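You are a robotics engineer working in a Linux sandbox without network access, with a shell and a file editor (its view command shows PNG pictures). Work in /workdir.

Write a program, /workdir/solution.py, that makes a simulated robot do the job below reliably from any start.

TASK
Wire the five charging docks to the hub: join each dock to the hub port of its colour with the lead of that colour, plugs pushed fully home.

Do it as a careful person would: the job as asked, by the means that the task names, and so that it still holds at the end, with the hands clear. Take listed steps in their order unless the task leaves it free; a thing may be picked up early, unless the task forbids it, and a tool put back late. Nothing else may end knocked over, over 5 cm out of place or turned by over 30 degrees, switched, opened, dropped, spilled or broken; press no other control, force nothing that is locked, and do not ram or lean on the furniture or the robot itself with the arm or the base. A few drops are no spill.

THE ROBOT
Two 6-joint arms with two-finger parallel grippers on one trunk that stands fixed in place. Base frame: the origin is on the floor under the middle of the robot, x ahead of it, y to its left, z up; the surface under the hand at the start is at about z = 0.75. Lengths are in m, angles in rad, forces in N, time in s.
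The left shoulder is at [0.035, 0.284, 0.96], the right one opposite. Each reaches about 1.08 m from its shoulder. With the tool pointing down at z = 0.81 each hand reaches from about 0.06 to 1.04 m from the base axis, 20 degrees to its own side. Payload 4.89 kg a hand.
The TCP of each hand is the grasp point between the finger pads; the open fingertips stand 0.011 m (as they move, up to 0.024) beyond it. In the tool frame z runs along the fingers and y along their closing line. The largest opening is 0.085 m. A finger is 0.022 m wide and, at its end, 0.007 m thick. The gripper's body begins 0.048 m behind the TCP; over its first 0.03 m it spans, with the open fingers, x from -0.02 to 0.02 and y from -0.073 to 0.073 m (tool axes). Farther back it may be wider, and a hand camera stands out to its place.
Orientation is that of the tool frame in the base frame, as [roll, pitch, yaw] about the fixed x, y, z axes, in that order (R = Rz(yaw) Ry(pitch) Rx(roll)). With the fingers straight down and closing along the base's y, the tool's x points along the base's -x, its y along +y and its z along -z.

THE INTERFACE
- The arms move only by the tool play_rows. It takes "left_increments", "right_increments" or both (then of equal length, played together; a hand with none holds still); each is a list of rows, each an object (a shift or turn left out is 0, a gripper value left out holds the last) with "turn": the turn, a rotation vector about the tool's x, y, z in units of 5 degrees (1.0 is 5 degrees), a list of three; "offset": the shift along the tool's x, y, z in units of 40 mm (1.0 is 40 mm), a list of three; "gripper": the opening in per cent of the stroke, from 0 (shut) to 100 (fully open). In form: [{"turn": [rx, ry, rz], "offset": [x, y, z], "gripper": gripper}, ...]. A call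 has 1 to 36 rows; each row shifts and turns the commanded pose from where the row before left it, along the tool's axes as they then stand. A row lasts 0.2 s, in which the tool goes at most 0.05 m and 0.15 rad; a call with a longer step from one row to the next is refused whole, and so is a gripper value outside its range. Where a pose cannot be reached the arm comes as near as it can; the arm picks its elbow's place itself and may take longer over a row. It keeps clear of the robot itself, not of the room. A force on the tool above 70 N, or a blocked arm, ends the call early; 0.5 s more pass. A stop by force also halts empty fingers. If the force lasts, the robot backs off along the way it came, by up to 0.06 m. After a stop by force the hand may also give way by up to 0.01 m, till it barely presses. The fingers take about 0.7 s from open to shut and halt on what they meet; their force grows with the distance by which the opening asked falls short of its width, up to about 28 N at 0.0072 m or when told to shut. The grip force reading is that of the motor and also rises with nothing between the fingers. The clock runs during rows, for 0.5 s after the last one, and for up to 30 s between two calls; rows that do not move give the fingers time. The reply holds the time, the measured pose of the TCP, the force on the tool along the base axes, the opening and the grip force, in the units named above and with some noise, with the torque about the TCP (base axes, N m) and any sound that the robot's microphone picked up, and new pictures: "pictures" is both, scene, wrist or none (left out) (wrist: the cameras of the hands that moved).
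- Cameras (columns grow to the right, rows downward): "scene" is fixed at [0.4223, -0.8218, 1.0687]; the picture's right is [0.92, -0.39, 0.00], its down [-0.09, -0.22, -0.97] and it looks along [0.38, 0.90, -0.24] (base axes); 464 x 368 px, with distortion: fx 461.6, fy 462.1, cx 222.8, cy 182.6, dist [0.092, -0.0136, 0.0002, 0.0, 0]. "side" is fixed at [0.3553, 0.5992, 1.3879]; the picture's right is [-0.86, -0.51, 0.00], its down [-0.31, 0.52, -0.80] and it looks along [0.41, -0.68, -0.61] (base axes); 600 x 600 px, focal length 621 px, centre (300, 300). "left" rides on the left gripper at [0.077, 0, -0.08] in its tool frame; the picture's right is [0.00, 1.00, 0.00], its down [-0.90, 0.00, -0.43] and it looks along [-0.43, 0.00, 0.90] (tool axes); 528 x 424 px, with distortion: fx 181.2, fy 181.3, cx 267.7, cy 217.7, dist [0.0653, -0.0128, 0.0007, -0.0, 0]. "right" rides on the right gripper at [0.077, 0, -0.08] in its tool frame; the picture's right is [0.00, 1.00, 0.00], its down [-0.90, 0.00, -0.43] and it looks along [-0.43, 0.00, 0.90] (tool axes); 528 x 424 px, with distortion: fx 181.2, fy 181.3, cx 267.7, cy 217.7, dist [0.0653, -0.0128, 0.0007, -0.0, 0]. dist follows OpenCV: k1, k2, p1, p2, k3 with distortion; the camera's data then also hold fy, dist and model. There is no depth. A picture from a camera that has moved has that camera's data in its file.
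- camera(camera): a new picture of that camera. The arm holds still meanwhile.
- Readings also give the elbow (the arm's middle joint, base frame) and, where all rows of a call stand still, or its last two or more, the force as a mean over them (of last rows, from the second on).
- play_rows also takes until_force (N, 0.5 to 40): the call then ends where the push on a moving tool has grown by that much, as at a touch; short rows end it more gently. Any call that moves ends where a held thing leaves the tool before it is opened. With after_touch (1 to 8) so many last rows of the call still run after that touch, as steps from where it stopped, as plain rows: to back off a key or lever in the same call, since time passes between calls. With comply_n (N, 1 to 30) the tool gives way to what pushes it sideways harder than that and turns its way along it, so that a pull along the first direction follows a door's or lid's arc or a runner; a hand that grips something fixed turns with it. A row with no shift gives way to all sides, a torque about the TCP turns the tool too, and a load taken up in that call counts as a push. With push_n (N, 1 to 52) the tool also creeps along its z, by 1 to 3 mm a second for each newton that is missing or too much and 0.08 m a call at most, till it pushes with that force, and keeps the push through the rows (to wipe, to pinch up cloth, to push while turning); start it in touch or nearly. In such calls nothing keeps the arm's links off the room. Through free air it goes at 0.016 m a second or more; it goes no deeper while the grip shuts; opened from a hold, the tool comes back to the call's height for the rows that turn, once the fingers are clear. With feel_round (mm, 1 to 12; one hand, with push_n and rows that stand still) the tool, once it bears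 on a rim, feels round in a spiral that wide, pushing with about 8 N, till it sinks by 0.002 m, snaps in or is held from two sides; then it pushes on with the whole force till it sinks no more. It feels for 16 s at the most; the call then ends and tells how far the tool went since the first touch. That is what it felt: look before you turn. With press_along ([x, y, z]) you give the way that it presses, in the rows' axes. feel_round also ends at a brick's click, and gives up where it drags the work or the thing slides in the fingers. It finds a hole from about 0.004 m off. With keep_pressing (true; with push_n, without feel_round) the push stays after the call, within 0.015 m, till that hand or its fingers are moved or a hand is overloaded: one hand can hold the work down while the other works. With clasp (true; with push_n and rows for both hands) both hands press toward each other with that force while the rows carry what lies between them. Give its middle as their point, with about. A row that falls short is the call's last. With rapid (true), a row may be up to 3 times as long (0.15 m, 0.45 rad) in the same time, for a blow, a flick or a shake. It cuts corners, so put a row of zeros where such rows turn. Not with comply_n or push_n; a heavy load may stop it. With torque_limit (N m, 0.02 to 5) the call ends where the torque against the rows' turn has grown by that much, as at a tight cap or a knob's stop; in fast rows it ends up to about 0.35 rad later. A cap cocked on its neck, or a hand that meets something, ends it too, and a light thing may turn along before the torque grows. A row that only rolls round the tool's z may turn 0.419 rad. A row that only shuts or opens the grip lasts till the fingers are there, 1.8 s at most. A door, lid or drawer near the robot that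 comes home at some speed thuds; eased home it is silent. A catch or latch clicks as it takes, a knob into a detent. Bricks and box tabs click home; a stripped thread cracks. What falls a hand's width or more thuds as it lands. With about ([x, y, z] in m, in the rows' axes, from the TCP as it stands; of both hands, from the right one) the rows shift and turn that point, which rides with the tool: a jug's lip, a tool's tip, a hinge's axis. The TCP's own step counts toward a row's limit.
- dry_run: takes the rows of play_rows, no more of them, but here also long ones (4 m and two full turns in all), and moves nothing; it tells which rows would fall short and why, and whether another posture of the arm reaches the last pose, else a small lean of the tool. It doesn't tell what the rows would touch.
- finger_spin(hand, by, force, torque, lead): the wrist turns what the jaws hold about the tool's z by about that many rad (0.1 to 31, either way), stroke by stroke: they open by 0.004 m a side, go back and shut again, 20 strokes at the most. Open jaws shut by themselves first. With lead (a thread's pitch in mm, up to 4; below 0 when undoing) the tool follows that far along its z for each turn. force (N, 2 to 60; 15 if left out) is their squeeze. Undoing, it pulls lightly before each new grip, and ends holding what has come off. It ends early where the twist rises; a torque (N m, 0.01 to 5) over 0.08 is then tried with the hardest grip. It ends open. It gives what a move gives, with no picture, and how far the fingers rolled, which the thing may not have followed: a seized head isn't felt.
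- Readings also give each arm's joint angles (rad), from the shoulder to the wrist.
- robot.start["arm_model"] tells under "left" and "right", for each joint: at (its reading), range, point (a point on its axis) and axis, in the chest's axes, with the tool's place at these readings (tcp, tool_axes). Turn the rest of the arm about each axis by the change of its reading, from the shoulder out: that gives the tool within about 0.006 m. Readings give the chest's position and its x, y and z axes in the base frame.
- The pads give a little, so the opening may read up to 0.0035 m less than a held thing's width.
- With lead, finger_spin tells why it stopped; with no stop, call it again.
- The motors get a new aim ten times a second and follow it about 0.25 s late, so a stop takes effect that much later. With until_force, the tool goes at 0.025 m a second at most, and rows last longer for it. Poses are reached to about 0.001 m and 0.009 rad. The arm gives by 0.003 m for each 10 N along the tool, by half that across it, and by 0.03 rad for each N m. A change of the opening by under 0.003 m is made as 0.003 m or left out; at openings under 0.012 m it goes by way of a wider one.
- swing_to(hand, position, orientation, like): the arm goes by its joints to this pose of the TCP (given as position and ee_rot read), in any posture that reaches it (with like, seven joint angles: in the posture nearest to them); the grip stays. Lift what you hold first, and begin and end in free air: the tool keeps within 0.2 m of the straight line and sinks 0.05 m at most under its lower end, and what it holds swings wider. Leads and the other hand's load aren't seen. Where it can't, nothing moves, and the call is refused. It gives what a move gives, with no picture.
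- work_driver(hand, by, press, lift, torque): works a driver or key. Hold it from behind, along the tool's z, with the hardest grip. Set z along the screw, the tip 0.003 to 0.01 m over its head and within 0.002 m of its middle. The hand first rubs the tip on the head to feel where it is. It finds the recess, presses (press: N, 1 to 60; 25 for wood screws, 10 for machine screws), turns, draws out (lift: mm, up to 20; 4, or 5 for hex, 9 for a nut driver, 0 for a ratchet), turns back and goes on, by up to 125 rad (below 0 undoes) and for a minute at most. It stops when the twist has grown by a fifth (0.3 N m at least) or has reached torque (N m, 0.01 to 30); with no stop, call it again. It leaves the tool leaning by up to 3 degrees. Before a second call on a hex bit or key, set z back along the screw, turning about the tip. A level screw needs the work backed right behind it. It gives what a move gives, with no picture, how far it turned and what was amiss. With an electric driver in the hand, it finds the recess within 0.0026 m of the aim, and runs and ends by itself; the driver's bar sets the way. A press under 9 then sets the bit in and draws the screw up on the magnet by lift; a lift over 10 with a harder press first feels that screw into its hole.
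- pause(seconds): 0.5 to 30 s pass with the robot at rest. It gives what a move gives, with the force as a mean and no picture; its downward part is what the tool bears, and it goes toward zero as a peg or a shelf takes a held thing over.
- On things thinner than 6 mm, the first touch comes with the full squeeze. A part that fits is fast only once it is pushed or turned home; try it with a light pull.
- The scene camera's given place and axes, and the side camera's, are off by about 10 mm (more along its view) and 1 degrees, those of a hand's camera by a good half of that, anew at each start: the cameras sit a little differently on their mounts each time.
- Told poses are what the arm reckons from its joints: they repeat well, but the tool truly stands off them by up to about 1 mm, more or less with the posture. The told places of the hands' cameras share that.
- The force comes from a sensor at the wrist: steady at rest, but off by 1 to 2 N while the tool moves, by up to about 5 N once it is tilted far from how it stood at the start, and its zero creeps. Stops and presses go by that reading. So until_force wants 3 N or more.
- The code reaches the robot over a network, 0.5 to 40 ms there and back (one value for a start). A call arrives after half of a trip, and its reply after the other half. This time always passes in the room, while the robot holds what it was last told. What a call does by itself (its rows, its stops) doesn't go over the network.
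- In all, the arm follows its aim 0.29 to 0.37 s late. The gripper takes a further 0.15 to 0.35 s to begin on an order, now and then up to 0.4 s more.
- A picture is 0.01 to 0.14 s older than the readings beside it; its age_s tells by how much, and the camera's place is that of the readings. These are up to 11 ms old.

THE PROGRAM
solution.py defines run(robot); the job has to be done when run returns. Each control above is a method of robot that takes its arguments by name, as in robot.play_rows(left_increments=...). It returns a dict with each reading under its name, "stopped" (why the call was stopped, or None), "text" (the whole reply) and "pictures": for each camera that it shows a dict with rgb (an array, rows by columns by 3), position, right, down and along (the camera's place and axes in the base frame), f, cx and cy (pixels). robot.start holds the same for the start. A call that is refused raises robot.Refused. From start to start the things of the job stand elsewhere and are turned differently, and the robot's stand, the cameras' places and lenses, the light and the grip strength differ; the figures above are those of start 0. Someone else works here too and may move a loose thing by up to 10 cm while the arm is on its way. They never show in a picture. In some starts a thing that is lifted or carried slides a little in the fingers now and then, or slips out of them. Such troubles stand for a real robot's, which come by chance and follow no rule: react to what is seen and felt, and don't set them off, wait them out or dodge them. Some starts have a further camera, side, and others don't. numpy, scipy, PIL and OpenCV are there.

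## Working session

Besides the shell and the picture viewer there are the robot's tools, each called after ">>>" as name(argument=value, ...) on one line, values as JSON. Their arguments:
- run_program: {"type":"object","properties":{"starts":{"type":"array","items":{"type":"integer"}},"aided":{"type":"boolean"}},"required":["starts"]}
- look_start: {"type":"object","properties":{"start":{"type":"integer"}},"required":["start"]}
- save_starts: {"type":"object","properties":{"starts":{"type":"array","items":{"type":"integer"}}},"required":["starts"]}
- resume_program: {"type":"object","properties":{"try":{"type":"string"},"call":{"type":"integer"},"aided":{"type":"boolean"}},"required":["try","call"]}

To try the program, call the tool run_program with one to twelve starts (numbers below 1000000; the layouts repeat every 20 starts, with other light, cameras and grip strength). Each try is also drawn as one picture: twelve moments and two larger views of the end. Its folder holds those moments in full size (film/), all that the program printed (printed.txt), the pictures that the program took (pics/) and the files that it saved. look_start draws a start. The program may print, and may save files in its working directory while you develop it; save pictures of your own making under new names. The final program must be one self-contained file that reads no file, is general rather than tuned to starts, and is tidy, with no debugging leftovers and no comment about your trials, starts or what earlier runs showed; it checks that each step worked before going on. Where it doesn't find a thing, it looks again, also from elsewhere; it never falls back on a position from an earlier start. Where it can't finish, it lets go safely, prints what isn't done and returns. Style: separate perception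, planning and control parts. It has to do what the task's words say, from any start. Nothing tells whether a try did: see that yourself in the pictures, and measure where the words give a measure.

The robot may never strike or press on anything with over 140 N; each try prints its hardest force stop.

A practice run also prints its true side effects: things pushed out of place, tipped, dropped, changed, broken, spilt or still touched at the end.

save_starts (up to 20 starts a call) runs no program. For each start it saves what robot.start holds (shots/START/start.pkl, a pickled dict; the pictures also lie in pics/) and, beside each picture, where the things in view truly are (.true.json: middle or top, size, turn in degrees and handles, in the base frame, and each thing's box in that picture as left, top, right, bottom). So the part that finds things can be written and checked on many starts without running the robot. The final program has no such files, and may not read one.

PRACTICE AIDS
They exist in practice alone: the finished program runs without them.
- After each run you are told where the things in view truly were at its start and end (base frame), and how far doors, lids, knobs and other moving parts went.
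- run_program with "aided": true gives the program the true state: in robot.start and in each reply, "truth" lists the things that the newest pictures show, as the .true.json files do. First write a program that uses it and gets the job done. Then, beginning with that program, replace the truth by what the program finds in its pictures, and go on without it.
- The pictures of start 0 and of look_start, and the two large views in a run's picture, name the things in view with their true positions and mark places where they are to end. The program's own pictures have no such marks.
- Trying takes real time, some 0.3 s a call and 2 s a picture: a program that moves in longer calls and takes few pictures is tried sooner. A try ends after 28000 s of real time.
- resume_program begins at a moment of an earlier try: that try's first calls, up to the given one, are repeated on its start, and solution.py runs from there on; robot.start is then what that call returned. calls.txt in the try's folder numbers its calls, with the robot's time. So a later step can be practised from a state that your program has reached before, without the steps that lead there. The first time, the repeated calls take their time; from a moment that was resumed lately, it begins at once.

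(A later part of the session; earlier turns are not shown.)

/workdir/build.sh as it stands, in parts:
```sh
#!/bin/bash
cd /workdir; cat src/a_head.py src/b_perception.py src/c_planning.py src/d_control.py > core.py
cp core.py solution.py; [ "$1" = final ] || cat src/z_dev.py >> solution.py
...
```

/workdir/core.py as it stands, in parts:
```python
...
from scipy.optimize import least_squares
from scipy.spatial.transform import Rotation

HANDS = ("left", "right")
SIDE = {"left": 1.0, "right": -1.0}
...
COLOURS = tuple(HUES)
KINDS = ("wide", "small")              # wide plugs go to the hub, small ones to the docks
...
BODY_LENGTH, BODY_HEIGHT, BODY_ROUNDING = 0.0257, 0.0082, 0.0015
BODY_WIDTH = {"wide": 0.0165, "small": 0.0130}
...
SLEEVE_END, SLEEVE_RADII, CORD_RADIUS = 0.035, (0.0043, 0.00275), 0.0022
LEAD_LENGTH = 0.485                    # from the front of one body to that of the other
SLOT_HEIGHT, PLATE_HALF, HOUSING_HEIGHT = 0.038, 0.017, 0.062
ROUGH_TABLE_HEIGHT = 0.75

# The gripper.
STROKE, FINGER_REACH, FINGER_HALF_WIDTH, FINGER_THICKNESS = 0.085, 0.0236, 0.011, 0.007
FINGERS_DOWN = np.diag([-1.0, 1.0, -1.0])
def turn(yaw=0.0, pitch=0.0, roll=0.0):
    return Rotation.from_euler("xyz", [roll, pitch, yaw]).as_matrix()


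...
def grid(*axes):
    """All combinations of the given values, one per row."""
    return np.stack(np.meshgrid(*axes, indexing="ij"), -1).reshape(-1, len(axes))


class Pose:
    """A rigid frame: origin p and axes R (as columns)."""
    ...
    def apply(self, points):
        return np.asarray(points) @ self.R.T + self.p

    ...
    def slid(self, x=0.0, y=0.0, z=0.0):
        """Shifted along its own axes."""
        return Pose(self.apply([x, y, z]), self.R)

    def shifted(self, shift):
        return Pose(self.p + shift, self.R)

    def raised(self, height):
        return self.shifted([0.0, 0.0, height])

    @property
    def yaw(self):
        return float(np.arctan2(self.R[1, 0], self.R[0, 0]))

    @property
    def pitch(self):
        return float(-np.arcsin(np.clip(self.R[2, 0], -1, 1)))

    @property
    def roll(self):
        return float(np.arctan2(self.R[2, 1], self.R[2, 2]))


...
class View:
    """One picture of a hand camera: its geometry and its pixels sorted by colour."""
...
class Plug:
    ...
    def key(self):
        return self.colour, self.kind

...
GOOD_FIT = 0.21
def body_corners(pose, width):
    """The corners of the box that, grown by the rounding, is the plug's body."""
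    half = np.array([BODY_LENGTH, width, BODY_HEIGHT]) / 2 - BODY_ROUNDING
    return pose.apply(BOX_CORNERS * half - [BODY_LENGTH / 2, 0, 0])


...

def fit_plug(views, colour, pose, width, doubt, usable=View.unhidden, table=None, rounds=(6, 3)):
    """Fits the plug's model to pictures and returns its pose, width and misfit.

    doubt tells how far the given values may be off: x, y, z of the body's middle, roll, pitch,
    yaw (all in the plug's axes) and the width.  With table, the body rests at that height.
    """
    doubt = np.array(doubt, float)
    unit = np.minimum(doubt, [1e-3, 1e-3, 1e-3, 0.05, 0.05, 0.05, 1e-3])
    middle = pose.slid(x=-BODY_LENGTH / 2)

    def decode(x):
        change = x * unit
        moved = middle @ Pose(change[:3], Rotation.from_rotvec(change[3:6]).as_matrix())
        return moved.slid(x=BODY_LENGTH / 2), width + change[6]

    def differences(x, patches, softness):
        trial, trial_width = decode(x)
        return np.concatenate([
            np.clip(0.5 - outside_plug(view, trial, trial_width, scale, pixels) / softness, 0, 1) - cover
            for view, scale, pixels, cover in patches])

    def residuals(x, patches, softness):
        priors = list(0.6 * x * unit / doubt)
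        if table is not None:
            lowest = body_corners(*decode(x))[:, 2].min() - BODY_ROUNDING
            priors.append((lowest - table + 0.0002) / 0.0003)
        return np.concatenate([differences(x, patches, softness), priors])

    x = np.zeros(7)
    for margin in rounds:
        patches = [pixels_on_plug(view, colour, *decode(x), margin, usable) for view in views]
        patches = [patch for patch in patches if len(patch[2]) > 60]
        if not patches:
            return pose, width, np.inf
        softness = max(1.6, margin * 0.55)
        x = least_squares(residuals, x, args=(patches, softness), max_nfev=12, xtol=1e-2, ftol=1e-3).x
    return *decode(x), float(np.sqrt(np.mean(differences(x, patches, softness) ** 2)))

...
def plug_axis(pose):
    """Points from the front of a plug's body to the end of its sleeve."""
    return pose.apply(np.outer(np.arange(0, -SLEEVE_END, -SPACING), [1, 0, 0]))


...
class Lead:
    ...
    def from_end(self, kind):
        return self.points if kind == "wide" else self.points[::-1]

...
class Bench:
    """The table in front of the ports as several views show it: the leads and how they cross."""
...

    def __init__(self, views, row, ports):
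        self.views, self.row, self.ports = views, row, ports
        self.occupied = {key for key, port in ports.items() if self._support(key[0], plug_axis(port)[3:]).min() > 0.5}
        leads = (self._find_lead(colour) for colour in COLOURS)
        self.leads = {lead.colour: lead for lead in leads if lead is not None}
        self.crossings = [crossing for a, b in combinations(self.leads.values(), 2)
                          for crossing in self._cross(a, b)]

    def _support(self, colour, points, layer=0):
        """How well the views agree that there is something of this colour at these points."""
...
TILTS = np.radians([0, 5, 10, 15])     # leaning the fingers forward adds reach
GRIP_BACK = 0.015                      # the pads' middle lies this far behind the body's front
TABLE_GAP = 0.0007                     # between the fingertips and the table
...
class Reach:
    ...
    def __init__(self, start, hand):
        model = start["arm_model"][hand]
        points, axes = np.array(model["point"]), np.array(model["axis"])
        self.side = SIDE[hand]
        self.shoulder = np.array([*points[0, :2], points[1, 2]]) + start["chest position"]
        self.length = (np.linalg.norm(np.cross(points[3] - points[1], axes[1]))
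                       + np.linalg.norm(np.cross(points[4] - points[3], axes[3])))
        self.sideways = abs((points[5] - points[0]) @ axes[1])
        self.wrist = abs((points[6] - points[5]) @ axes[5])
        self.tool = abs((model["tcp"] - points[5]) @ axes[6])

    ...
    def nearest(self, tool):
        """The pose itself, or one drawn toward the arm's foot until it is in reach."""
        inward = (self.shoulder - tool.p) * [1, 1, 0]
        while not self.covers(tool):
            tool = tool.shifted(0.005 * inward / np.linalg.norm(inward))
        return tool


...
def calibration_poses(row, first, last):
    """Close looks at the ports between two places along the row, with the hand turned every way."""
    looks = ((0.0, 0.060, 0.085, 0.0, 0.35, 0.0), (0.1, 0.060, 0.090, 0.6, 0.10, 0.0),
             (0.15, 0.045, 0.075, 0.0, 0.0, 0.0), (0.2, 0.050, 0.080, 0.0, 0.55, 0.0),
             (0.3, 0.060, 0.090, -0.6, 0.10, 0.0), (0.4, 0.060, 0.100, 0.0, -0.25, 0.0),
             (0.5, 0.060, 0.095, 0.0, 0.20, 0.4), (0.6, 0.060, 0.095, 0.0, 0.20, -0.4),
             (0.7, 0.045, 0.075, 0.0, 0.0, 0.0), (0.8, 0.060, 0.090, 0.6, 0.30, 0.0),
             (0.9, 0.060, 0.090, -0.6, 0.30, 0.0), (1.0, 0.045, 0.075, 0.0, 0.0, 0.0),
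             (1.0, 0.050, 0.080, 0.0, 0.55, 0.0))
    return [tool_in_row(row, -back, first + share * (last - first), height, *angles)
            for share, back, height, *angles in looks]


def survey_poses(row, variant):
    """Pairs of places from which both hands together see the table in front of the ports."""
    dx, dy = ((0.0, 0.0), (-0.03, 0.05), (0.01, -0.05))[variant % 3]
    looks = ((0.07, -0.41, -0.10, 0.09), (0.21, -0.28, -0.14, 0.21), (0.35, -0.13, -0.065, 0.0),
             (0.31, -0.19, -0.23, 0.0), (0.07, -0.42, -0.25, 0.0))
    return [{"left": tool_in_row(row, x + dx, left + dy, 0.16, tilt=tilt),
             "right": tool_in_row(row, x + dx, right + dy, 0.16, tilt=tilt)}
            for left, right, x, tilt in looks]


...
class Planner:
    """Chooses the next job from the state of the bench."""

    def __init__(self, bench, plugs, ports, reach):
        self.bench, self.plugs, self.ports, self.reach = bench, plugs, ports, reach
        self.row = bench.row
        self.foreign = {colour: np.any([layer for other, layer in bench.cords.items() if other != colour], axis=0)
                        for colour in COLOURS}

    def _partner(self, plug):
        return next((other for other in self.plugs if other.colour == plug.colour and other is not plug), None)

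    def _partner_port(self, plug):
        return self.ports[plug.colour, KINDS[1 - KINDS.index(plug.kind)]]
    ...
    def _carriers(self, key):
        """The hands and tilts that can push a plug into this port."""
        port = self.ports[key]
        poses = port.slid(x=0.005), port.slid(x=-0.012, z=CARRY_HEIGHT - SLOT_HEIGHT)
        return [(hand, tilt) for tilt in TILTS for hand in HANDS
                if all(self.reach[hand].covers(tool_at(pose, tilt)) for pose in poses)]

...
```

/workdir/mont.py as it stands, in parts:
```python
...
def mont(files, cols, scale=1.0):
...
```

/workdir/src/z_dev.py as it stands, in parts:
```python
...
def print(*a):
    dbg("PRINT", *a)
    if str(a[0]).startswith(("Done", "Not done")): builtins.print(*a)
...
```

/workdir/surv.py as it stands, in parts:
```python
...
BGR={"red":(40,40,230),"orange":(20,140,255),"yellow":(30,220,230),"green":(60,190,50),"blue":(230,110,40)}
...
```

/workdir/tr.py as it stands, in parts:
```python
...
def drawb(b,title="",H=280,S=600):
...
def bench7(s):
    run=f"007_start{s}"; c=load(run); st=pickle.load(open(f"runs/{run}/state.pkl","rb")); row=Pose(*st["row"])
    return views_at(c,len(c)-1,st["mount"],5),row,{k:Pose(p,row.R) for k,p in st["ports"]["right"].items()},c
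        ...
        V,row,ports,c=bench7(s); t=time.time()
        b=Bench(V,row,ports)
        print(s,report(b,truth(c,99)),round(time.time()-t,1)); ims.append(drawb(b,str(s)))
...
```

View /workdir/v/a.png

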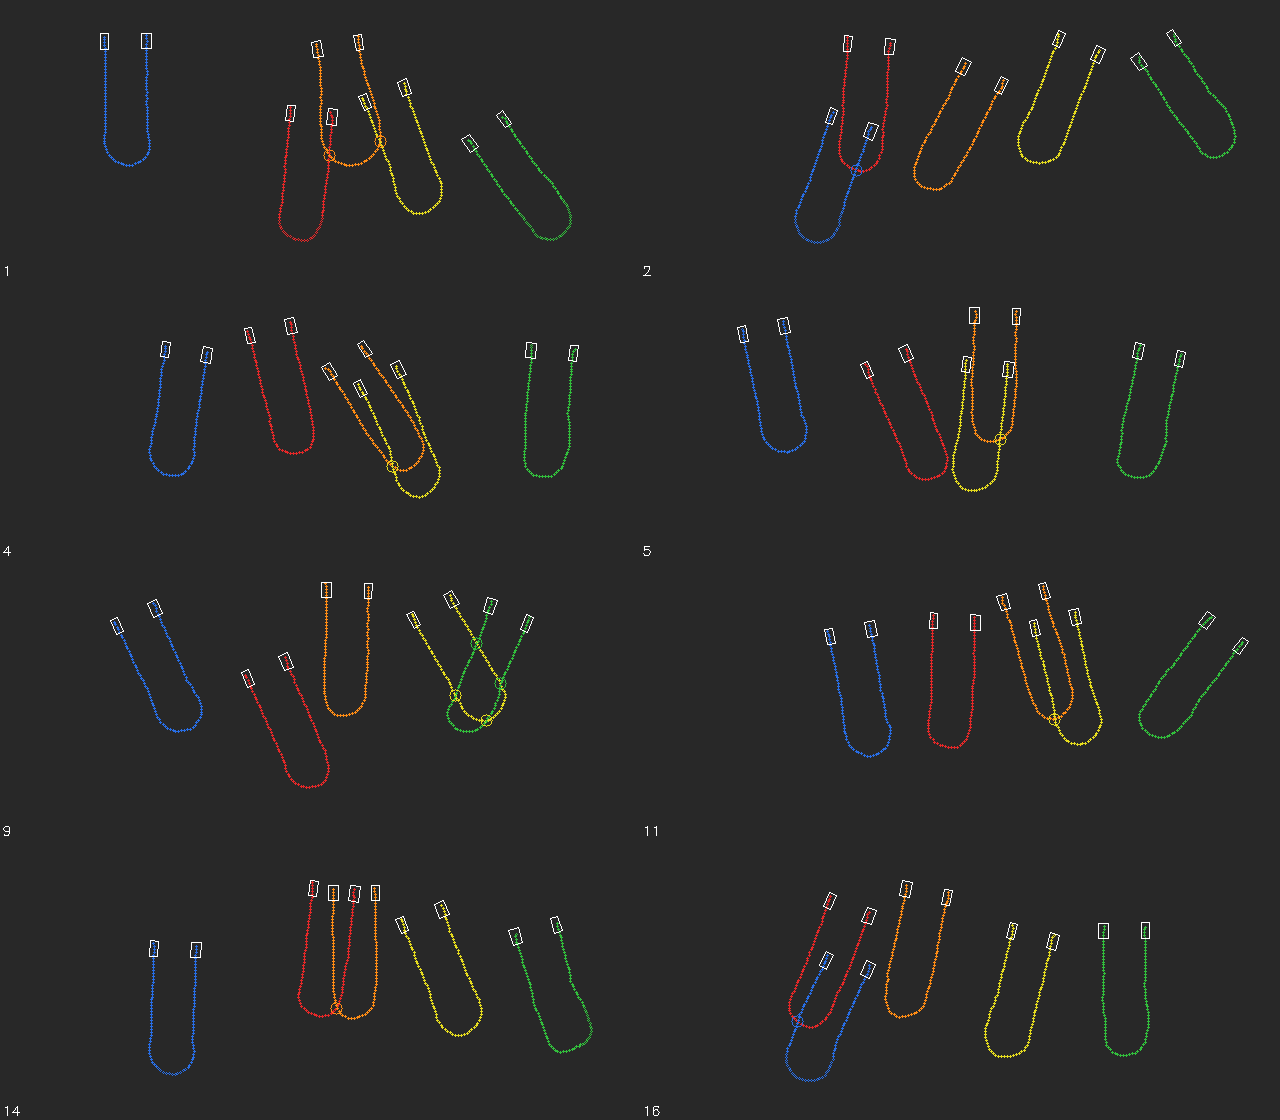

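```bash
cd /workdir; cp src/c_planning.py src/c_planning.old; cp src/d_control.py src/d_control.old
python3 - <<'E'
import re
s=open('src/a_head.py').read()
s=s.replace("from scipy.spatial.transform import Rotation","from scipy.spatial import cKDTree\nfrom scipy.spatial.transform import Rotation")
s=s.replace("ROUGH_TABLE_HEIGHT = 0.75\n","ROUGH_TABLE_HEIGHT, TABLE_DEPTH = 0.75, 0.325      # the latter in front of the ports\n")
open('src/a_head.py','w').write(s)
s=open('src/b_perception.py').read()
s=s.replace("usable=View.unhidden, table=None, rounds=(6, 3))","usable=View.unhidden)")
s=s.replace("and the width.  With table, the body rests at that height.","and the width.")
s=s.replace("""        priors = list(0.6 * x * unit / doubt)
        if table is not None:
            lowest = body_corners(*decode(x))[:, 2].min() - BODY_ROUNDING
            priors.append((lowest - table + 0.0002) / 0.0003)
        return np.concatenate([differences(x, patches, softness), priors])
""","""        return np.concatenate([differences(x, patches, softness), 0.6 * x * unit / doubt])
""")
s=s.replace("for margin in rounds:","for margin in (6, 3):")
s=s.replace("""    def __init__(self, views, row, ports):
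        self.views, self.row, self.ports = views, row, ports
        self.occupied = {key for key, port in ports.items() if self._support(key[0], plug_axis(port)[3:]).min() > 0.5}
""","""    def __init__(self, views, row, ports, seated):
        self.views, self.row, self.ports = views, row, ports
        self.occupied = seated | {key for key, port in ports.items()
                                  if self._support(key[0], plug_axis(port)[3:]).min() > 0.5}
""")
open('src/b_perception.py','w').write(s)
E
cat > src/c_planning.py <<'E'
# ======================================================================================
# Planning
# ======================================================================================

TILTS = np.radians([0, 5, 10, 15])     # leaning the fingers forward adds reach
GRIP_BACK = 0.015                      # the pads' middle lies this far behind the body's front
TABLE_GAP = 0.0007                     # between the fingertips and the table
CARRY_HEIGHT = 0.064                   # of a carried plug above the table
STAGE_BACK = 0.075                     # from the ports, where a held plug is looked at
PINCH_OPENING = 0.014                  # of the fingers as they come down around a cord
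PLUG_ROOM = 0.034                      # wanted between the middle of a grip and other leads
MAX_YAW = 2.5                          # of the hand


def tool_at(pose, tilt):
    """The tool's pose for gripping a plug, the fingertips flush with its underside."""
    axes = turn(pitch=-tilt) @ FINGERS_DOWN
    fingertips = [-GRIP_BACK, 0, TABLE_GAP - BODY_HEIGHT / 2 + FINGER_HALF_WIDTH * np.sin(tilt)]
    return pose @ Pose(fingertips - axes[:, 2] * FINGER_REACH, axes)


def tool_on_cord(pose):
    """The tool's pose for pinching a cord that runs along a pose's x."""
    return pose @ Pose([0, 0, FINGER_REACH + TABLE_GAP - CORD_RADIUS], FINGERS_DOWN)


def as_gripped(pose, table):
    """A plug's pose once the pads have squared it: flat on the table unless it clearly is not."""
    pitch = pose.pitch if abs(pose.pitch) > 0.07 else 0.0
    grip = pose.apply([-GRIP_BACK, 0, 0])
    if not pitch and abs(grip[2] - table - BODY_HEIGHT / 2) < 0.0025:
        grip[2] = table + BODY_HEIGHT / 2
    return Pose(grip, turn(pose.yaw, pitch)).slid(x=GRIP_BACK)


def tool_in_row(row, x, y, z, yaw=0.0, tilt=0.0, roll=0.0):
    return row @ Pose([x, y, z], turn(roll=roll) @ turn(yaw, -tilt) @ FINGERS_DOWN)


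def calibration_poses(row, first, last):
    """Close looks at the ports between two places along the row, with the hand turned every way."""
    looks = ((0.0, 0.060, 0.085, 0.0, 0.35, 0.0), (0.1, 0.060, 0.090, 0.6, 0.10, 0.0),
             (0.15, 0.045, 0.075, 0.0, 0.0, 0.0), (0.2, 0.050, 0.080, 0.0, 0.55, 0.0),
             (0.3, 0.060, 0.090, -0.6, 0.10, 0.0), (0.4, 0.060, 0.100, 0.0, -0.25, 0.0),
             (0.5, 0.060, 0.095, 0.0, 0.20, 0.4), (0.6, 0.060, 0.095, 0.0, 0.20, -0.4),
             (0.7, 0.045, 0.075, 0.0, 0.0, 0.0), (0.8, 0.060, 0.090, 0.6, 0.30, 0.0),
             (0.9, 0.060, 0.090, -0.6, 0.30, 0.0), (1.0, 0.045, 0.075, 0.0, 0.0, 0.0),
             (1.0, 0.050, 0.080, 0.0, 0.55, 0.0))
    return [tool_in_row(row, -back, first + share * (last - first), height, *angles)
            for share, back, height, *angles in looks]


def survey_poses(row, variant):
    """Pairs of places from which both hands together see the table in front of the ports."""
    dx, dy = ((0.0, 0.0), (-0.04, 0.06), (0.01, -0.06))[variant % 3]
    looks = ((0.07, -0.41, -0.10, 0.09), (0.21, -0.28, -0.14, 0.21), (0.35, -0.13, -0.065, 0.0),
             (0.31, -0.15, -0.23, 0.0), (0.20, -0.28, -0.33, 0.0), (0.05, -0.42, -0.25, 0.0))
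    return [{"left": tool_in_row(row, x + dx, left + dy, 0.16, tilt=tilt),
             "right": tool_in_row(row, x + dx, right + dy, 0.16, tilt=tilt)}
            for left, right, x, tilt in looks]


class Reach:
    """What one arm can reach without stretching its elbow straight or meeting the other arm."""

    ACROSS = 0.24       # how far a hand may go to the other side

    def __init__(self, start, hand):
        model = start["arm_model"][hand]
        points, axes = np.array(model["point"]), np.array(model["axis"])
        self.side = SIDE[hand]
        self.shoulder = np.array([*points[0, :2], points[1, 2]]) + start["chest position"]
        self.length = (np.linalg.norm(np.cross(points[3] - points[1], axes[1]))
                       + np.linalg.norm(np.cross(points[4] - points[3], axes[3])))
        self.sideways = abs((points[5] - points[0]) @ axes[1])
        self.wrist = abs((points[6] - points[5]) @ axes[5])
        self.tool = abs((model["tcp"] - points[5]) @ axes[6])

    def covers(self, tool, margin=0.018):
        wrist = tool.p - tool.R[:, 2] * self.tool - self.shoulder
        heading = np.arctan2(wrist[1], wrist[0]) + self.side * np.arcsin(
            min(1.0, self.sideways / np.hypot(*wrist[:2])))
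        outward, across = turn(heading).T[:2]
        link = np.cross(tool.R[:, 2], across)
        wrist = wrist - link / np.linalg.norm(link) * self.wrist
        return np.hypot(wrist @ outward, wrist[2]) < self.length - margin and self.side * tool.p[1] > -self.ACROSS

    def nearest(self, tool):
        """The pose itself, or one drawn toward the arm's foot until it is in reach."""
        inward = (self.shoulder - tool.p) * [1, 1, 0]
        while not self.covers(tool):
            tool = tool.shifted(0.005 * inward / np.linalg.norm(inward))
        return tool


def outline(lead):
    """Points that, grown by a cord's radius, cover a lead with its plugs."""
    body = grid(np.arange(-0.024, 0.007, 0.005), [-0.0055, 0, 0.0055], [0])
    return np.vstack([lead.points] + [plug.pose.apply(body) for plug in lead.plugs.values() if plug is not None])


def finger_room(grip, opening, obstacles):
    """How far fingers that come down around a level pose stay from some points of leads."""
    local = grip.local(obstacles)
    beyond = np.abs(local[:, :2]) - [FINGER_HALF_WIDTH, opening / 2 + FINGER_THICKNESS]
    return np.min(beyond.max(axis=1) - CORD_RADIUS - 0.15 * np.maximum(local[:, 2], 0), initial=1.0)


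def trailed(nodes, pinched, steps, count):
    """How a line of nodes trails when one of them is led on step by step.

    pinched and steps hold one case each.  Yields the shapes after each step, and by how much
    the ends have been pushed rather than pulled, which a cord does not follow reliably.
    """
    lengths = np.linalg.norm(np.diff(nodes, axis=0), axis=1)
    shapes, pushed = np.tile(nodes, (len(pinched), 1, 1)), np.zeros(len(pinched))
    ahead = np.arange(len(nodes)) - pinched[:, None]
    for _ in range(count):
        shapes = shapes + steps[:, None] * (np.abs(ahead) <= 3)[..., None]
        for way, order in ((1, range(1, len(nodes))), (-1, range(len(nodes) - 2, -1, -1))):
            for node in order:
                link = shapes[:, node] - shapes[:, node - way]
                stretch = (np.linalg.norm(link, axis=1) - lengths[node - (way > 0)]) * (way * ahead[:, node] > 3)
                shapes[:, node] -= link * (stretch / (np.linalg.norm(link, axis=1) + 1e-9))[:, None]
                pushed = pushed + np.maximum(-stretch, 0) / 10
        yield shapes, pushed


@dataclass
class Carry:
    """Take a plug by its body, and plug it in or lay it down again."""
    plug: Plug
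    hand: str
    tilt: float
    opening: float
    to_port: bool
    cost: float
    spot: Pose = None       # where to lay it down, also if plugging in fails


@dataclass
class Draw:
    """Pinch a cord and draw its lead along the table."""
    colour: str
    hand: str
    pinch: Pose
    shift: np.ndarray
    lift: float


class Planner:
    """Chooses the next job from the state of the bench.

    A lead is finished before the next is begun, and only while it can be lifted without being
    wound round another one; else it is first drawn out from beneath.
    """

    def __init__(self, bench, reach, seated, last_lifted):
        self.bench, self.row, self.ports, self.leads = bench, bench.row, bench.ports, bench.leads
        self.reach, self.seated, self.last_lifted = reach, seated, last_lifted

    def _plan_view(self, points):
        return self.row.local(points)[..., :2]

    def _foreign(self, lead):
        return np.vstack([np.full((1, 3), 9.0)] + [outline(other) for other in self.leads.values() if other is not lead])

    def _loose_kinds(self, lead):
        return [kind for kind in KINDS if (lead.colour, kind) not in self.seated]

    def _uppers(self, lead):
        """The leads that lie on this one.  Finished ones do, unless it has been lifted since."""
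        uppers = {}
        for crossing in self.bench.crossings:
            if crossing.lower == lead.colour:
                uppers[crossing.upper] = self.leads[crossing.upper]
            elif crossing.upper == lead.colour != self.last_lifted and self.leads[crossing.lower].anchored:
                uppers[crossing.lower] = self.leads[crossing.lower]
        return list(uppers.values())

    def _trapped(self, lead, shapes):
        """For shapes of a lead, by how many others it could not be lifted and carried to its ports."""
        count = np.zeros(len(shapes))
        for upper in self._uppers(lead):
            tree = cKDTree(self._plan_view(upper.points))
            beneath = tree.query(shapes, distance_upper_bound=0.01)[0].min(axis=1) < 1
            if not self._loose_kinds(upper):
                ways = [np.linspace(shapes[:, -KINDS.index(kind)], self._plan_view(self.ports[lead.colour, kind].p), 30)
                        for kind in self._loose_kinds(lead)]
                beneath &= tree.query(np.concatenate(ways), distance_upper_bound=0.01)[0].min(axis=0) < 1
            count += beneath
        return count

    def _clears_housings(self, tool, opening):
        fingers = ((0.011, 0.008, FINGER_REACH), (0.011, 0.012, -0.008), (0.0195, 0.012, -0.016),
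                   (0.0135, 0.030, -0.020), (0.020, 0.040, -0.040), (0.040, 0.040, -0.065))
        points = self.row.local(tool.apply([[sx * x, sy * (opening / 2 + y), z]
                                            for x, y, z in fingers for sx in (-1, 1) for sy in (-1, 1)]))
        return bool(np.all((points[:, 0] < -0.002) | (points[:, 2] > HOUSING_HEIGHT)))

    # ---- carrying a plug -------------------------------------------------------------

    def _inserters(self, key):
        """The hands and tilts that can push a plug into this port."""
        port = self.ports[key]
        poses = port.slid(x=0.005), port.slid(x=-0.012, z=CARRY_HEIGHT - SLOT_HEIGHT)
        return [(hand, tilt) for tilt in TILTS for hand in HANDS
                if all(self.reach[hand].covers(tool_at(pose, tilt)) for pose in poses)]

    def _carries(self, lead, plug):
        """The ways to take a plug with the fingers clear of everything else."""
        pose = as_gripped(plug.pose, self.row.p[2])
        if plug.misfit > GOOD_FIT or abs(pose.yaw) > MAX_YAW or abs(pose.pitch) > 0.45:
            return
        grip = Pose(pose.apply([-GRIP_BACK, 0, 0]), turn(pose.yaw))
        obstacles = np.vstack([self._foreign(lead), lead.from_end(plug.kind)[20:]])
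        opening = plug.span + np.clip(0.005 + 2 * finger_room(grip, plug.span + 0.007, obstacles), 0.005, 0.009)
        room = finger_room(grip, opening, obstacles)
        if room < 0 and not plug.in_port:
            return
        inserters = self._inserters(plug.key)
        for hand in HANDS:
            for tilt in TILTS:
                tool = tool_at(pose, tilt)
                if (self.reach[hand].covers(tool) and self.reach[hand].covers(tool.raised(CARRY_HEIGHT))
                        and (plug.in_port or self._clears_housings(tool, opening))):
                    to_port = (hand, tilt) in inserters and not plug.on_side and abs(pose.pitch) < 0.25
                    yield Carry(plug, hand, tilt, opening, to_port,
                                (not to_port) + 2 * tilt + 0.2 * (room < 0.003) - 0.1 * SIDE[hand] * pose.p[1])

    def _apart(self, plug, points):
        """How far points lie beside the lead's other end, toward the side on which this plug belongs."""
        other = KINDS[1 - KINDS.index(plug.kind)]
        there = self.leads[plug.colour].from_end(other)[0]
        own, far = (self.row.local(self.ports[plug.colour, kind].p)[1] for kind in (plug.kind, other))
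        return np.sign(own - far) * (self.row.local(points)[..., 1] - self.row.local(there)[1])

    def _free_spot(self, job):
        """A clear place where the job's hand can lay its plug and one that reaches its port can take it."""
        plug, lead, port = job.plug, self.leads[job.plug.colour], self.ports[job.plug.key]
        cells = self.row.apply(grid(np.arange(-0.22, -0.04, 0.01), np.arange(-0.5, 0.5, 0.01), [BODY_HEIGHT / 2]))
        other_end, tree = lead.from_end(plug.kind)[-1], cKDTree(self._foreign(lead)[:, :2])
        lean = np.clip(1.5 * (cells[:, 1] - other_end[1]), -0.5, 0.5)
        headings = np.column_stack([np.cos(lean), np.sin(lean)])
        room = [tree.query(cells[:, :2] - back * headings)[0] for back in (GRIP_BACK, 0.05, 0.08)]
        costs = (np.linalg.norm(cells - port.p, axis=1) * (1.5 if job.to_port else 1.0)
                 + np.linalg.norm(cells - plug.pose.p, axis=1)
                 + 40 * np.maximum(PLUG_ROOM - room[0], 0) + 8 * np.maximum(0.015 - np.minimum(*room[1:]), 0)
                 + 10 * np.maximum(0.07 - self._apart(plug, cells), 0)
                 + 100 * np.maximum(np.linalg.norm(cells - other_end, axis=1) - 0.72 * LEAD_LENGTH, 0) * bool(lead.anchored))
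        for upper in self._uppers(lead):
            ways = np.linspace(plug.pose.p, cells, 30)[..., :2]
            costs += cKDTree(upper.points[:, :2]).query(ways)[0].min(axis=0) < 0.01
        inserters = self._inserters(plug.key)
        for cell in np.argsort(costs):
            spot = Pose(cells[cell], turn(lean[cell]))
            above = spot.raised(CARRY_HEIGHT)
            if self.reach[job.hand].covers(tool_at(above, job.tilt)) and any(
                    self.reach[hand].covers(tool_at(above, tilt), margin=0.04) for hand, tilt in inserters):
                return spot
        return as_gripped(plug.pose, self.row.p[2])

    def _carry(self, lead):
        """The best plug of a lead to carry next: never one that would have to pass the other end."""
        jobs = []
        for kind in self._loose_kinds(lead):
            plug = lead.plugs[kind]
            if plug is not None:
                apart = self._apart(plug, self.ports[plug.key].p)
                if apart > 0.03 or lead.anchored:
                    jobs += [(job.cost + 10 * max(0.08 - apart, 0) + apart, job) for job in self._carries(lead, plug)]
        job = min(jobs, key=lambda pair: pair[0], default=(0, None))[1]
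        if job is not None:
            job.spot = self._free_spot(job)
        return job

    # ---- drawing a lead --------------------------------------------------------------

    def _pinches(self, lead):
        """Places on a cord, by the number of their node, where the fingers have room."""
        foreign, pinches = self._foreign(lead), {}
        first, last = (30 if kind in lead.anchored else 12 for kind in KINDS)
        for index in range(first, len(lead.points) - last + 1, 3):
            along = lead.points[index + 2] - lead.points[index - 2]
            pinch = Pose(lead.points[index], turn(np.arctan(along[1] / (along[0] + 1e-9))))
            own = np.delete(lead.points, np.s_[index - 10:index + 11], axis=0)
            if (finger_room(pinch, PINCH_OPENING, np.vstack([foreign, own])) > 0.002
                    and self._clears_housings(tool_on_cord(pinch), PINCH_OPENING)):
                pinches[index // 3] = pinch
        return pinches

    def _shape_costs(self, lead, shapes):
        """How badly a lead would lie in these shapes."""
        tree = cKDTree(self._plan_view(self._foreign(lead)))
        costs = self._trapped(lead, shapes) + 10 * np.maximum(np.abs(shapes[..., 1]).max(axis=1) - 0.54, 0)
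        if not lead.anchored:
            costs += 10 * np.maximum(np.mean(shapes[..., 0] < -TABLE_DEPTH, axis=1) - 0.5, 0)
        for kind in self._loose_kinds(lead):
            front, grip, sleeve = np.moveaxis(shapes[:, :3] if kind == "wide" else shapes[:, :-4:-1], 1, 0)
            yaw = np.abs(np.arctan2(*(front - sleeve).T[::-1]))
            costs += (15 * np.maximum(PLUG_ROOM - tree.query(grip)[0], 0)
                      + 15 * np.maximum(0.02 - tree.query(front)[0], 0)
                      + 30 * np.maximum(0.06 - TABLE_DEPTH - grip[:, 0], 0) + 15 * np.maximum(grip[:, 0] + 0.05, 0)
                      + np.maximum(yaw - MAX_YAW + 0.5, 0))
        return costs

    def _draw(self, lead):
        """The draw that leaves a lead best placed for the least effort, or None."""
        pinches, uppers = self._pinches(lead), self._uppers(lead)
        if not pinches:
            return None
        nodes = self._plan_view(lead.points[::3])
        pinched, angles = grid(list(pinches), np.radians(np.arange(0, 360, 15))).T
        pinched, steps = pinched.astype(int), 0.015 * np.column_stack([np.cos(angles), np.sin(angles)])
        over = cKDTree(self._plan_view(np.vstack([np.full((1, 3), 9.0)] + [upper.points for upper in uppers])))
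        others = cKDTree(self._plan_view(self._foreign(lead)))
        costs, barred = [], np.zeros(len(pinched), bool)
        for count, (shapes, pushed) in enumerate(trailed(nodes, pinched, steps, 16), 1):
            pinch = shapes[np.arange(len(pinched)), pinched]
            barred |= (over.query(pinch)[0] < 0.02) | (pinch[:, 0] > -0.05)
            for kind in lead.anchored:
                end = -KINDS.index(kind)
                slack = 0.015 * np.abs(pinched - end % len(nodes))
                barred |= np.linalg.norm(pinch - nodes[end], axis=1) > np.maximum(
                    0.85 * slack, np.linalg.norm(nodes[pinched] - nodes[end], axis=1))
            costs.append(self._shape_costs(lead, shapes) + 0.015 * count + pushed * (1.0 if uppers else 0.3)
                         + 0.2 * (others.query(pinch)[0] < 0.022) + np.where(barred | (count < 2), np.inf, 0))
        costs = np.array(costs)
        for count, case in zip(*np.unravel_index(np.argsort(costs, axis=None)[:200], costs.shape)):
            pinch, shift = pinches[pinched[case]], self.row.R[:, :2] @ steps[case] * (count + 1)
            for hand in sorted(HANDS, key=lambda hand: -SIDE[hand] * (pinch.p + shift / 2)[1]):
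                if costs[count, case] < np.inf and all(
                        self.reach[hand].covers(tool_on_cord(pose).raised(0.05)) for pose in (pinch, pinch.shifted(shift))):
                    return Draw(lead.colour, hand, pinch, shift, 0.010 if uppers else 0.035)
        return None

    # ---- the order of the leads ------------------------------------------------------

    def _burial(self, lead, colour):
        """What it costs to draw a lead out of the arch that the lead of this colour will make."""
        a, b = (self.row.local(self.ports[colour, kind].p)[1] for kind in KINDS)
        x, y = self._plan_view(lead.points).T
        bow = np.sqrt(max(2 * ((LEAD_LENGTH - 2 * SLEEVE_END) / np.pi) ** 2 - ((a - b) / 2) ** 2, 0))
        inside = 1 - ((y - (a + b) / 2) / (abs(a - b) / 2 + 0.02)) ** 2
        depth = (SLEEVE_END + 0.02 + bow * np.sqrt(np.maximum(inside, 0))) * (inside > 0)
        buried = x + depth > 0
        return 0.2 + (x + depth).max() + 5 * max(depth[buried].max() - 0.18, 0) if buried.any() else 0.0

    def _order(self):
        """The unfinished leads in the order that needs the least drawing."""
        open_leads = [colour for colour, lead in self.leads.items() if self._loose_kinds(lead)]
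        done = [colour for colour in COLOURS if all((colour, kind) in self.seated for kind in KINDS)]
        burial = {(a, b): self._burial(self.leads[a], b) for a in open_leads for b in COLOURS}
        uppers = {colour: {upper.colour for upper in self._uppers(self.leads[colour])} for colour in open_leads}

        def cost(order):
            return sum(max((burial[colour, other] for other in (*done, *order[:rank])), default=0.0)
                       + 0.8 * len(uppers[colour] & set(order[rank:]))
                       + rank * (10 * bool(self.leads[colour].anchored) + 0.3 * (colour == self.last_lifted))
                       - rank * (not self.leads[colour].whole)
                       for rank, colour in enumerate(order))

        return [self.leads[colour] for colour in min(permutations(open_leads), key=cost)]

    def choose(self, failures, draws):
        """The next job, or None; failures and draws count those since a lead's last plug went home."""
        for lead in self._order():
            failed, drawn = failures[lead.colour], draws[lead.colour]
            if failed + drawn >= 10:
                continue
            carry = self._carry(lead)
            trapped = self._trapped(lead, self._plan_view(lead.points)[None])[0] and drawn < 4
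            if carry is not None and (carry.plug.in_port or not (trapped or failed >= 3 * (drawn + 1))):
                return carry
            job = self._draw(lead) or carry
            if job is not None:
                return job
        return None


E
python3 - <<'E'
s=open('/workdir/src/b_perception.py').read()
s=s.replace('''    @property
    def middle(self):
        return self.pose.apply([-BODY_LENGTH / 2, 0, 0])
''','''    @property
    def on_side(self):
        return abs(np.sin(self.pose.roll)) > 0.75

    @property
    def span(self):
        """What fingers that come from above close on."""
        return BODY_HEIGHT if self.on_side else BODY_WIDTH[self.kind]
''')
open('/workdir/src/b_perception.py','w').write(s)
s=open('/workdir/tr.py').read()
s=s.replace("Bench(V,row,ports)","Bench(V,row,ports,set())")
open('/workdir/tr.py','w').write(s)
E
cat src/a_head.py src/b_perception.py src/c_planning.py > core.py
cat > t6.py <<'E'
from tr import *
from collections import Counter
for s in (1,2,4,5,9,11,14,16):
    V,row,ports,c=bench7(s); b=Bench(V,row,ports,set()); reach={h:Reach(c[0][2],h) for h in HANDS}
    P=Planner(b,reach,set(),None); t=time.time()
    print(s,round(ports["red","small"].p[1],3),[l.colour for l in P._order()])
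    j=P.choose(Counter(),Counter())
    if isinstance(j,Carry): print("   carry",j.plug.key,j.hand,round(np.degrees(j.tilt)),round(j.opening,4),j.to_port,j.spot.p.round(3),round(time.time()-t,2))
    else: print("   draw",j.colour,j.hand,j.pinch.p.round(3),j.shift.round(3),round(time.time()-t,2))
    for l in b.leads.values():
        if P._uppers(l):
            j=P._draw(l); print("     draw",j.colour,j.hand,j.pinch.p.round(3),j.shift.round(3),round(time.time()-t,2))
E
python3 t6.py
```

```text
1 0.275 ['orange', 'red', 'yellow', 'green', 'blue']
   carry ('orange', 'small') right 0 0.022 True [ 0.849 -0.3    0.753] 0.01
     draw red right [ 0.619 -0.046  0.752] [-0.023  0.087  0.   ] 0.12
     draw yellow right [ 0.641 -0.147  0.752] [-0.   -0.09  0.  ] 0.22
2 0.275 ['blue', 'red', 'yellow', 'green', 'orange']
   draw blue left [0.573 0.232 0.752] [-0.032  0.032  0.   ] 0.08
     draw red left [0.633 0.11  0.752] [ 0.087 -0.023  0.   ] 0.17
4 0.225 ['red', 'yellow', 'green', 'orange', 'blue']
   carry ('red', 'wide') right 0 0.0255 True [ 0.849 -0.03   0.754] 0.01
     draw orange right [ 0.612 -0.2    0.752] [0.156 0.09  0.   ] 0.11
5 0.274 ['yellow', 'green', 'orange', 'blue', 'red']
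   draw yellow right [ 0.607 -0.096  0.754] [ 0.    -0.165  0.   ] 0.05
     draw orange right [ 0.803 -0.127  0.754] [-0.008 -0.029  0.   ] 0.09
9 0.274 ['yellow', 'green', 'orange', 'blue', 'red']
   draw yellow right [ 0.758 -0.219  0.753] [-0.026  0.015  0.   ] 0.09
     draw yellow right [ 0.758 -0.219  0.753] [-0.026  0.015  0.   ] 0.14
     draw green right [ 0.623 -0.282  0.753] [-0.062  0.232  0.   ] 0.21
11 0.175 ['red', 'yellow', 'green', 'orange', 'blue']
   carry ('red', 'wide') right 0 0.0255 True [ 0.839 -0.07   0.754] 0.01
     draw orange right [ 0.669 -0.218  0.753] [0.174 0.047 0.   ] 0.16
14 0.225 ['green', 'orange', 'red', 'yellow', 'blue']
   carry ('green', 'wide') right 0 0.0255 True [ 0.85  -0.26   0.754] 0.01
     draw red left [ 0.617 -0.043  0.753] [-0.105  0.182  0.   ] 0.14
16 0.275 ['green', 'orange', 'blue', 'red', 'yellow']
   carry ('green', 'wide') right 0 0.0255 True [ 0.85  -0.2    0.755] 0.01
     draw red left [0.61  0.191 0.753] [ 0.145 -0.039  0.   ] 0.14
```

```bash
cd /workdir; cat >> tr.py <<'E'
E
cat > vis.py <<'E'
from tr import *
def drawjob(im,P,j,S=600):
    Q=lambda p:(int(300-p[1]*S),int((0.91-p[0])*S))
    cv2.line(im,Q([0.572,0.6]),Q([0.572,-0.6]),(90,90,90),1)
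    for k,p in P.ports.items(): cv2.circle(im,Q(p.p),3,BGR[k[0]],-1)
    if isinstance(j,Carry):
        cv2.arrowedLine(im,Q(j.plug.pose.p),Q(P.ports[j.plug.key].p if j.to_port else j.spot.p),(255,255,255),1,tipLength=0.05); cv2.drawMarker(im,Q(j.spot.p),(255,255,255),0,6)
    elif j is not None:
        L=P.leads[j.colour]; nodes=L.points[::3,:2]; i=np.argmin(np.linalg.norm(nodes-j.pinch.p[:2],axis=1)); n=round(np.linalg.norm(j.shift)/0.015)
        sh=list(trailed(nodes,np.array([i]),j.shift[None,:2]/n,n))[-1][0][0]
        cv2.polylines(im,[np.array([Q(p) for p in sh])],False,tuple(int(0.5*v+120) for v in BGR[j.colour]),1)
        cv2.arrowedLine(im,Q(j.pinch.p),Q(j.pinch.p+j.shift),(255,255,255),1,tipLength=0.1)
if __name__=="__main__":
    from collections import Counter
    ims=[]
    for s in (1,2,4,5,9,11,14,16):
        V,row,ports,c=bench7(s); b=Bench(V,row,ports,set()); reach={h:Reach(c[0][2],h) for h in HANDS}
        P=Planner(b,reach,set(),None); im=drawb(b,str(s)+" "+" ".join(l.colour for l in P._order())); drawjob(im,P,P.choose(Counter(),Counter())); ims.append(im)
    cv2.imwrite("v/a.png",mont(ims,2))
E
python3 vis.py
```

```text
(no output)
```

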